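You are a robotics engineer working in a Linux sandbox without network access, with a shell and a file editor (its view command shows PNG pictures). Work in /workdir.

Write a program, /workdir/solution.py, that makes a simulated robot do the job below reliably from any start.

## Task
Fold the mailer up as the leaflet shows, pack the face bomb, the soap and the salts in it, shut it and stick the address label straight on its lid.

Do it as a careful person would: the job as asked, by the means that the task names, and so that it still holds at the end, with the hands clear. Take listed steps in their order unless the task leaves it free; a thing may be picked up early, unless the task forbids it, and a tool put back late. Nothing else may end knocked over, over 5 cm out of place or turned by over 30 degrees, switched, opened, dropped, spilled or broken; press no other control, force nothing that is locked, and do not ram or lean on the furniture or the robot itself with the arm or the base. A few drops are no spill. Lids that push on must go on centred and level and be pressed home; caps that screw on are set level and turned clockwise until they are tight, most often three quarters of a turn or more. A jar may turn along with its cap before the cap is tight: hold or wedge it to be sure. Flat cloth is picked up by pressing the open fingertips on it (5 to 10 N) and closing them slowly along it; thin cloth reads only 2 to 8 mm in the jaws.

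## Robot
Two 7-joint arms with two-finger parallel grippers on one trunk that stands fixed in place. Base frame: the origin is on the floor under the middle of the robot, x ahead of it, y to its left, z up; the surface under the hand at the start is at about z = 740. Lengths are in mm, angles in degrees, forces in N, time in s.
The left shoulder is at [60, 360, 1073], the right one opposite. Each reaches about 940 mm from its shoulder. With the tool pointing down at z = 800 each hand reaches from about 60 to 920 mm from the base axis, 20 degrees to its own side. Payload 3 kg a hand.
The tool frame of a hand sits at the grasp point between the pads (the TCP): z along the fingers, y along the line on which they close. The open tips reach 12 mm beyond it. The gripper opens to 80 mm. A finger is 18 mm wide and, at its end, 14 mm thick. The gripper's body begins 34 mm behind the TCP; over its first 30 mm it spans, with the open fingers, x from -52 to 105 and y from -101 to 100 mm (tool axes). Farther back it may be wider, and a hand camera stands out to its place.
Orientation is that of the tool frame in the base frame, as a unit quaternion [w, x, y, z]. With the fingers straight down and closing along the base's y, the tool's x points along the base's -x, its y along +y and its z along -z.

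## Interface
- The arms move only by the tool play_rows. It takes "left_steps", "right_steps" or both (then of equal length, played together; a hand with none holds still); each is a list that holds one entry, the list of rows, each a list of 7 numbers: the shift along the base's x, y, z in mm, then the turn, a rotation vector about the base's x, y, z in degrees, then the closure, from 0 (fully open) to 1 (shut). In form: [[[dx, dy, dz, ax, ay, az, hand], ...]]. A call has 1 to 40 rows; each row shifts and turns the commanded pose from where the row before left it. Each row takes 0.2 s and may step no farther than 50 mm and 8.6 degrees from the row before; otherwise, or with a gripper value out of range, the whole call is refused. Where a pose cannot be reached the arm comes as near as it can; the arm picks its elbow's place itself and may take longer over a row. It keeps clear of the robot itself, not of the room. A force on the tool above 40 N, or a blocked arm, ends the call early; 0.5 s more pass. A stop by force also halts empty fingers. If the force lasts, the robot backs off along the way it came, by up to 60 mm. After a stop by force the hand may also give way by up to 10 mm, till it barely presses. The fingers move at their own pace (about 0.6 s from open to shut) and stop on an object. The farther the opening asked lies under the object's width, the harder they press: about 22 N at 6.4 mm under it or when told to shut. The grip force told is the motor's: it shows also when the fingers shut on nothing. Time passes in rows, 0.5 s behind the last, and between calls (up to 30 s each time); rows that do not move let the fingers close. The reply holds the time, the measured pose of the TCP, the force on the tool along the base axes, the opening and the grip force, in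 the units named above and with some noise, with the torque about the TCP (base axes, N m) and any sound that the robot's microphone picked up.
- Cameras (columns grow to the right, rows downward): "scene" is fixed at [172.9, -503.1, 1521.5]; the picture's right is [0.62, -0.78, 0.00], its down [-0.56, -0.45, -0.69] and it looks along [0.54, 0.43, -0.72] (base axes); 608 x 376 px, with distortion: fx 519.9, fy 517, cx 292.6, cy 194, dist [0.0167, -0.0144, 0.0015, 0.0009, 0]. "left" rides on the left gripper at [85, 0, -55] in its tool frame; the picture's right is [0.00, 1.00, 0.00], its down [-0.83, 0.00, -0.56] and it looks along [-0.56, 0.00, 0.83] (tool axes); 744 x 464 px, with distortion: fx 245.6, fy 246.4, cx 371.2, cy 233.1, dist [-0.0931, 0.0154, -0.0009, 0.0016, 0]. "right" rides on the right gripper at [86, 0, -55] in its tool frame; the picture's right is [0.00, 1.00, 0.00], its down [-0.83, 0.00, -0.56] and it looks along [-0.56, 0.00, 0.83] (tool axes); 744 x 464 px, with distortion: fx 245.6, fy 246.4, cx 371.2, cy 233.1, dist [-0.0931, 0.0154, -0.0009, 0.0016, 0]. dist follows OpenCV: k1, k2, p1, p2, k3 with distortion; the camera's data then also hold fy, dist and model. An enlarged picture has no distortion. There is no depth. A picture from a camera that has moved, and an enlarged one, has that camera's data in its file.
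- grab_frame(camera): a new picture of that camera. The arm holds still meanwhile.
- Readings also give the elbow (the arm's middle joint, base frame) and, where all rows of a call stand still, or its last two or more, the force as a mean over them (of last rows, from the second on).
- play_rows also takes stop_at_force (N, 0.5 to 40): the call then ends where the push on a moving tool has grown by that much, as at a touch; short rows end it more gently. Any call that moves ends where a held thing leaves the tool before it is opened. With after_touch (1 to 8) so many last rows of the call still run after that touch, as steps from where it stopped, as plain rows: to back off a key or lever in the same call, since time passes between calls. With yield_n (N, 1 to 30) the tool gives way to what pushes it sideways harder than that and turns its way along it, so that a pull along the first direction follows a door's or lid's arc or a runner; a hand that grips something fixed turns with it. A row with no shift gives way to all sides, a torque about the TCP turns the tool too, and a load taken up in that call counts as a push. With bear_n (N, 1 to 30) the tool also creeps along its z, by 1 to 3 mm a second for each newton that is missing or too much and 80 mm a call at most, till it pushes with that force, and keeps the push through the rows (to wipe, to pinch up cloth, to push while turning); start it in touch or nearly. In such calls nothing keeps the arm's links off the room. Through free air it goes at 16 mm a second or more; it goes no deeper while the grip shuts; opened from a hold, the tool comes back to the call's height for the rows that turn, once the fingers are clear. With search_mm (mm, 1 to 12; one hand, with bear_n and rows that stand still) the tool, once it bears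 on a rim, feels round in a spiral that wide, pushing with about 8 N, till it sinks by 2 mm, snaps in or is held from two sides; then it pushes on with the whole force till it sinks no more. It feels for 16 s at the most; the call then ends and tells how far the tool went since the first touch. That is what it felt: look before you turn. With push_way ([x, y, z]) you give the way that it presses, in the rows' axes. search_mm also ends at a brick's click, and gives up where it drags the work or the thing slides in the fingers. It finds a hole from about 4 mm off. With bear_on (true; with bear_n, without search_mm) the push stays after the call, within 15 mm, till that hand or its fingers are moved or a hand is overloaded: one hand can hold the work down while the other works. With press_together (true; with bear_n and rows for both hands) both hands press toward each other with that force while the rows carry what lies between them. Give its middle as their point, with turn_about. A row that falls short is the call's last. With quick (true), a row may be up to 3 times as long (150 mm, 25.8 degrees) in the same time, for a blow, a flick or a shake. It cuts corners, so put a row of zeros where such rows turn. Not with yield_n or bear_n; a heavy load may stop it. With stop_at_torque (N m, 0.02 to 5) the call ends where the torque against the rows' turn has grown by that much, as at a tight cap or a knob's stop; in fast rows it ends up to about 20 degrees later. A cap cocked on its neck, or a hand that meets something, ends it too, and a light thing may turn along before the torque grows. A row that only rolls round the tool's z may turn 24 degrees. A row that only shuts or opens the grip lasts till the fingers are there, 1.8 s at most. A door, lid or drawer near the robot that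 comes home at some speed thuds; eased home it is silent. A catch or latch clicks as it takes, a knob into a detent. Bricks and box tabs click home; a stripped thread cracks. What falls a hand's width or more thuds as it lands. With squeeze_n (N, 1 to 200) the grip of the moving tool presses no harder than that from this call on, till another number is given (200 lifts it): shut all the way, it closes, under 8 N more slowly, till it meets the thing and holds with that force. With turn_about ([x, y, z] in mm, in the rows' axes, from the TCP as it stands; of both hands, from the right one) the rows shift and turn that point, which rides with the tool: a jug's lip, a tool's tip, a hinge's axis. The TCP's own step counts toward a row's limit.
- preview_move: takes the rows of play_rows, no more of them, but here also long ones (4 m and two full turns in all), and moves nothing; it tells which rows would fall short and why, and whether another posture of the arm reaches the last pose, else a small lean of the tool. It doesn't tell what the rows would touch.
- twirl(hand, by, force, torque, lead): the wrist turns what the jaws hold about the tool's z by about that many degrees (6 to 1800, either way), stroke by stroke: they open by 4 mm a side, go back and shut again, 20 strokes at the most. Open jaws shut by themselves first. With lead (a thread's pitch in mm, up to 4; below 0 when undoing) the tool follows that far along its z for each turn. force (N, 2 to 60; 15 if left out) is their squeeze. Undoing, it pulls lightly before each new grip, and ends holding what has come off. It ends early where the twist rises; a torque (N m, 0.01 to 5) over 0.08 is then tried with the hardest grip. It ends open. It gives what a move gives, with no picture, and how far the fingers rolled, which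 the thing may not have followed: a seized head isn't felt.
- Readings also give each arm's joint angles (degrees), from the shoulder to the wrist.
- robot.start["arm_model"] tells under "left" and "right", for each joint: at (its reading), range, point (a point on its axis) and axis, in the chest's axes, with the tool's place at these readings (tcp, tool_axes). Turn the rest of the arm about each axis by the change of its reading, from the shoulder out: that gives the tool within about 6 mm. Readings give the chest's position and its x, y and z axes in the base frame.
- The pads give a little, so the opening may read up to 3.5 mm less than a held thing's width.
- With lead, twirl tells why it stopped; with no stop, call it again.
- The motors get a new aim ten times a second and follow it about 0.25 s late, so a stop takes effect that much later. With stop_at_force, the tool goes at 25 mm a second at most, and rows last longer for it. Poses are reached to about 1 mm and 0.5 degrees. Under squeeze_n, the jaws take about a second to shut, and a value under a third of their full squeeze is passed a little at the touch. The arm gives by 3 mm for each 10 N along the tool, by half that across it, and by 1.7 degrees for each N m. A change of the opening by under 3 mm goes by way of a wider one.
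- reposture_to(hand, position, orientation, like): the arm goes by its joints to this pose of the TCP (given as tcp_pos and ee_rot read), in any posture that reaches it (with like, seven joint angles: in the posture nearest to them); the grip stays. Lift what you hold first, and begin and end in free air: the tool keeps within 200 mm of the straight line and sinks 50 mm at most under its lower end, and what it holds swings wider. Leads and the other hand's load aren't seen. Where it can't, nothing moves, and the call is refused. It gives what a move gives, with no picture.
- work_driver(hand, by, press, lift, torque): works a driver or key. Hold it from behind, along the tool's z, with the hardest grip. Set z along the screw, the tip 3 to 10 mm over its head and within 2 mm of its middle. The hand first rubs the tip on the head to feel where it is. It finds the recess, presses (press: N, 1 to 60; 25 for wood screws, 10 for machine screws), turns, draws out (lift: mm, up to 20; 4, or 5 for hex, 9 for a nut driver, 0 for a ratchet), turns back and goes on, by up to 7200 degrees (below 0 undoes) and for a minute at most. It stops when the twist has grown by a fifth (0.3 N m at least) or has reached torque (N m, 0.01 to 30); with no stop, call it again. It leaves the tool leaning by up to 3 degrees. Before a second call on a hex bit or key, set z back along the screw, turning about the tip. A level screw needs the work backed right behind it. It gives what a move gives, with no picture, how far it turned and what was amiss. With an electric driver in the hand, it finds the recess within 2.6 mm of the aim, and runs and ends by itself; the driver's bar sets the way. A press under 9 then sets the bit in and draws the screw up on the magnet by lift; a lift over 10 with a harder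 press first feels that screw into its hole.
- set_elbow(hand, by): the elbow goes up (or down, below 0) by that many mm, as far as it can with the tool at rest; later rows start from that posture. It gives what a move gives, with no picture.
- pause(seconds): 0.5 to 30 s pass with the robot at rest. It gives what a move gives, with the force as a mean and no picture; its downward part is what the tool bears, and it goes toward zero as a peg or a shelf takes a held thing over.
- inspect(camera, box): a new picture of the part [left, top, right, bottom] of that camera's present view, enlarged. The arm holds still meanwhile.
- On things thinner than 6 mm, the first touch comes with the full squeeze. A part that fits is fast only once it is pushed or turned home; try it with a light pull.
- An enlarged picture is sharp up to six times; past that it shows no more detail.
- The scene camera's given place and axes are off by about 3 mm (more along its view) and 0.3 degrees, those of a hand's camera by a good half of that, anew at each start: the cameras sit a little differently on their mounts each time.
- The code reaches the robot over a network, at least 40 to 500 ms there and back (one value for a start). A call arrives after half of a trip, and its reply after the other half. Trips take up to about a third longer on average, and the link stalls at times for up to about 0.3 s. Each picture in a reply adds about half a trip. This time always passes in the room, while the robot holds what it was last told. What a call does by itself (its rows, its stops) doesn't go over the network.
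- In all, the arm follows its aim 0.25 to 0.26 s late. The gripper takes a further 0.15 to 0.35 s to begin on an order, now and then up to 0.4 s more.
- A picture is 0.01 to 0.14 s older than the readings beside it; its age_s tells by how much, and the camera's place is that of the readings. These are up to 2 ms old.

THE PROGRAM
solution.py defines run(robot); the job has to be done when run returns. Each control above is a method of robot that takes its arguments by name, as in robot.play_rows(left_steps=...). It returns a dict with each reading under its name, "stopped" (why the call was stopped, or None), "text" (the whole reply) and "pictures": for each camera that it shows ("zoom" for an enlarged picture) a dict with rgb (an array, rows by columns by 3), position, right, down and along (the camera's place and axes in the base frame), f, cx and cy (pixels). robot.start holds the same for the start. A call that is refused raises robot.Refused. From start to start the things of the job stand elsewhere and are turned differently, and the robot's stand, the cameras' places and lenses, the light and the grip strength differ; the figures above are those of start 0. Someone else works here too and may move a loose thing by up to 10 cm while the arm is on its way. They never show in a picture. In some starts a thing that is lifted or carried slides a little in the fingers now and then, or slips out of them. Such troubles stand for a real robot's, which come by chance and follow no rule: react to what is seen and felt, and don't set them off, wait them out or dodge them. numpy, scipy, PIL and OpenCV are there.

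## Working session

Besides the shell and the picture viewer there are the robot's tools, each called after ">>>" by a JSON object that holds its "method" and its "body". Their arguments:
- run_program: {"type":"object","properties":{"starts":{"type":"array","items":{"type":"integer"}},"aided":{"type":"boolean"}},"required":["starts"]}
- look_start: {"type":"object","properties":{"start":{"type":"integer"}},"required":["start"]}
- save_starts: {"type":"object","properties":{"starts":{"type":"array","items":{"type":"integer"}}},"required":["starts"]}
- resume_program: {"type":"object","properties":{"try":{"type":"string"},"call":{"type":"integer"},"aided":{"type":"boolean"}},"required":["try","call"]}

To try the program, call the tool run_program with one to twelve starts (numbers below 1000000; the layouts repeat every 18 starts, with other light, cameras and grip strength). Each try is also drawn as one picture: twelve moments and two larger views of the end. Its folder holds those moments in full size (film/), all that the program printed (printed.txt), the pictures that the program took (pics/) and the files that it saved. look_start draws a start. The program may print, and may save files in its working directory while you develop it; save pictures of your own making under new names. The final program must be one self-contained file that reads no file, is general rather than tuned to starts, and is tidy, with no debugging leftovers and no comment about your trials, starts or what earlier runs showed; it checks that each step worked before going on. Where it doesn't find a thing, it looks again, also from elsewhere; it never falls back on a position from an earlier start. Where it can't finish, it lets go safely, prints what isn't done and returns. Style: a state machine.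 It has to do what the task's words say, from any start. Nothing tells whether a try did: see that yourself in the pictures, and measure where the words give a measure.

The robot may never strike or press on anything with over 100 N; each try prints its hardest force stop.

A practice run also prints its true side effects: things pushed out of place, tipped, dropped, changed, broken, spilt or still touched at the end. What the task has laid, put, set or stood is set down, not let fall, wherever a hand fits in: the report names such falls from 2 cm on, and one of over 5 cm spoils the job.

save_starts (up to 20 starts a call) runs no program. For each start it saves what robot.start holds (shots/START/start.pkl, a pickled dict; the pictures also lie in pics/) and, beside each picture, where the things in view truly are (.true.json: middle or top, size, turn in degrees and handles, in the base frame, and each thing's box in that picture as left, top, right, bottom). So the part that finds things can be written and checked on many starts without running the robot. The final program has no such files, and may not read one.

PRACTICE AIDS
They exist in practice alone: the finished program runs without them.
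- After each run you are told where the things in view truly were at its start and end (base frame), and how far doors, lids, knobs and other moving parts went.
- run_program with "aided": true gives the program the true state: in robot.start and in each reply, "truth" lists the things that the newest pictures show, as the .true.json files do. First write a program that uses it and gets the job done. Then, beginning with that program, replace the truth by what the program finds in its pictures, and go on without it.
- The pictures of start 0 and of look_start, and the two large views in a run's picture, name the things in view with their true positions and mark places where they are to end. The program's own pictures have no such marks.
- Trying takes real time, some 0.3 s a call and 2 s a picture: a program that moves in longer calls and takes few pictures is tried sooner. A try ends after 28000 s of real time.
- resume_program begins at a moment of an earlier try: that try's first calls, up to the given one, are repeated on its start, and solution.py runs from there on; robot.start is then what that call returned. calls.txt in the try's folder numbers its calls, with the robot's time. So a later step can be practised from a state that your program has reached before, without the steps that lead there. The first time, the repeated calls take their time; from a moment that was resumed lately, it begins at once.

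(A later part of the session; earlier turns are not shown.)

View /workdir/pics/moved.png

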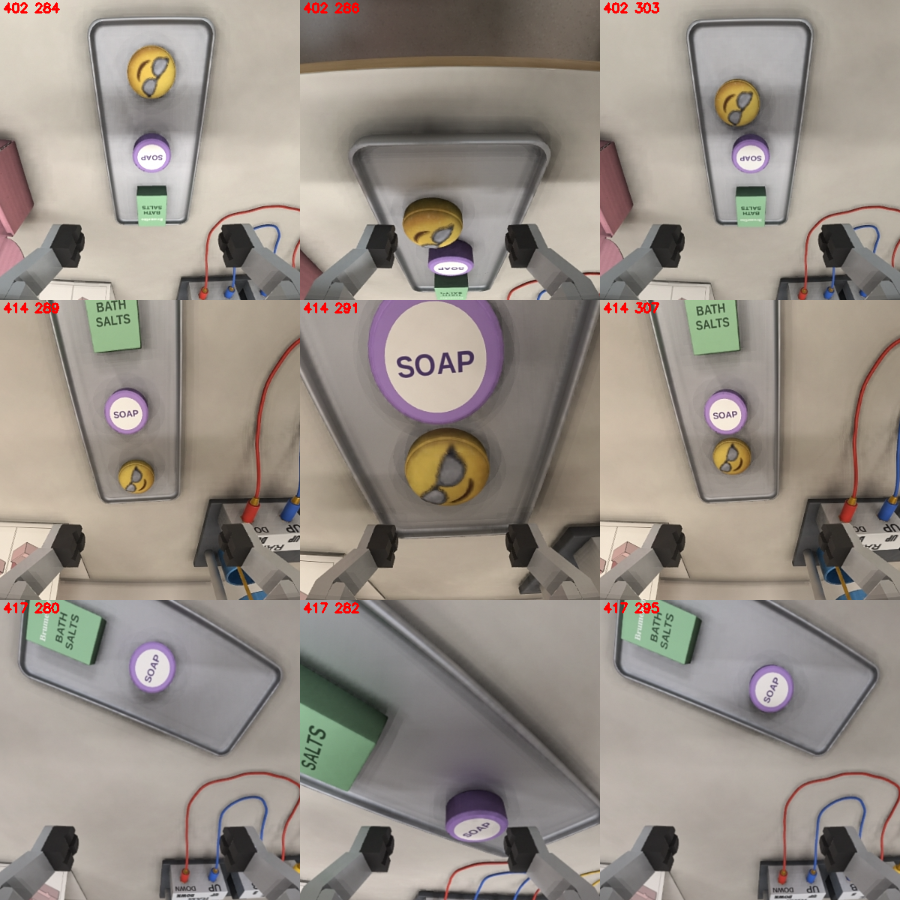

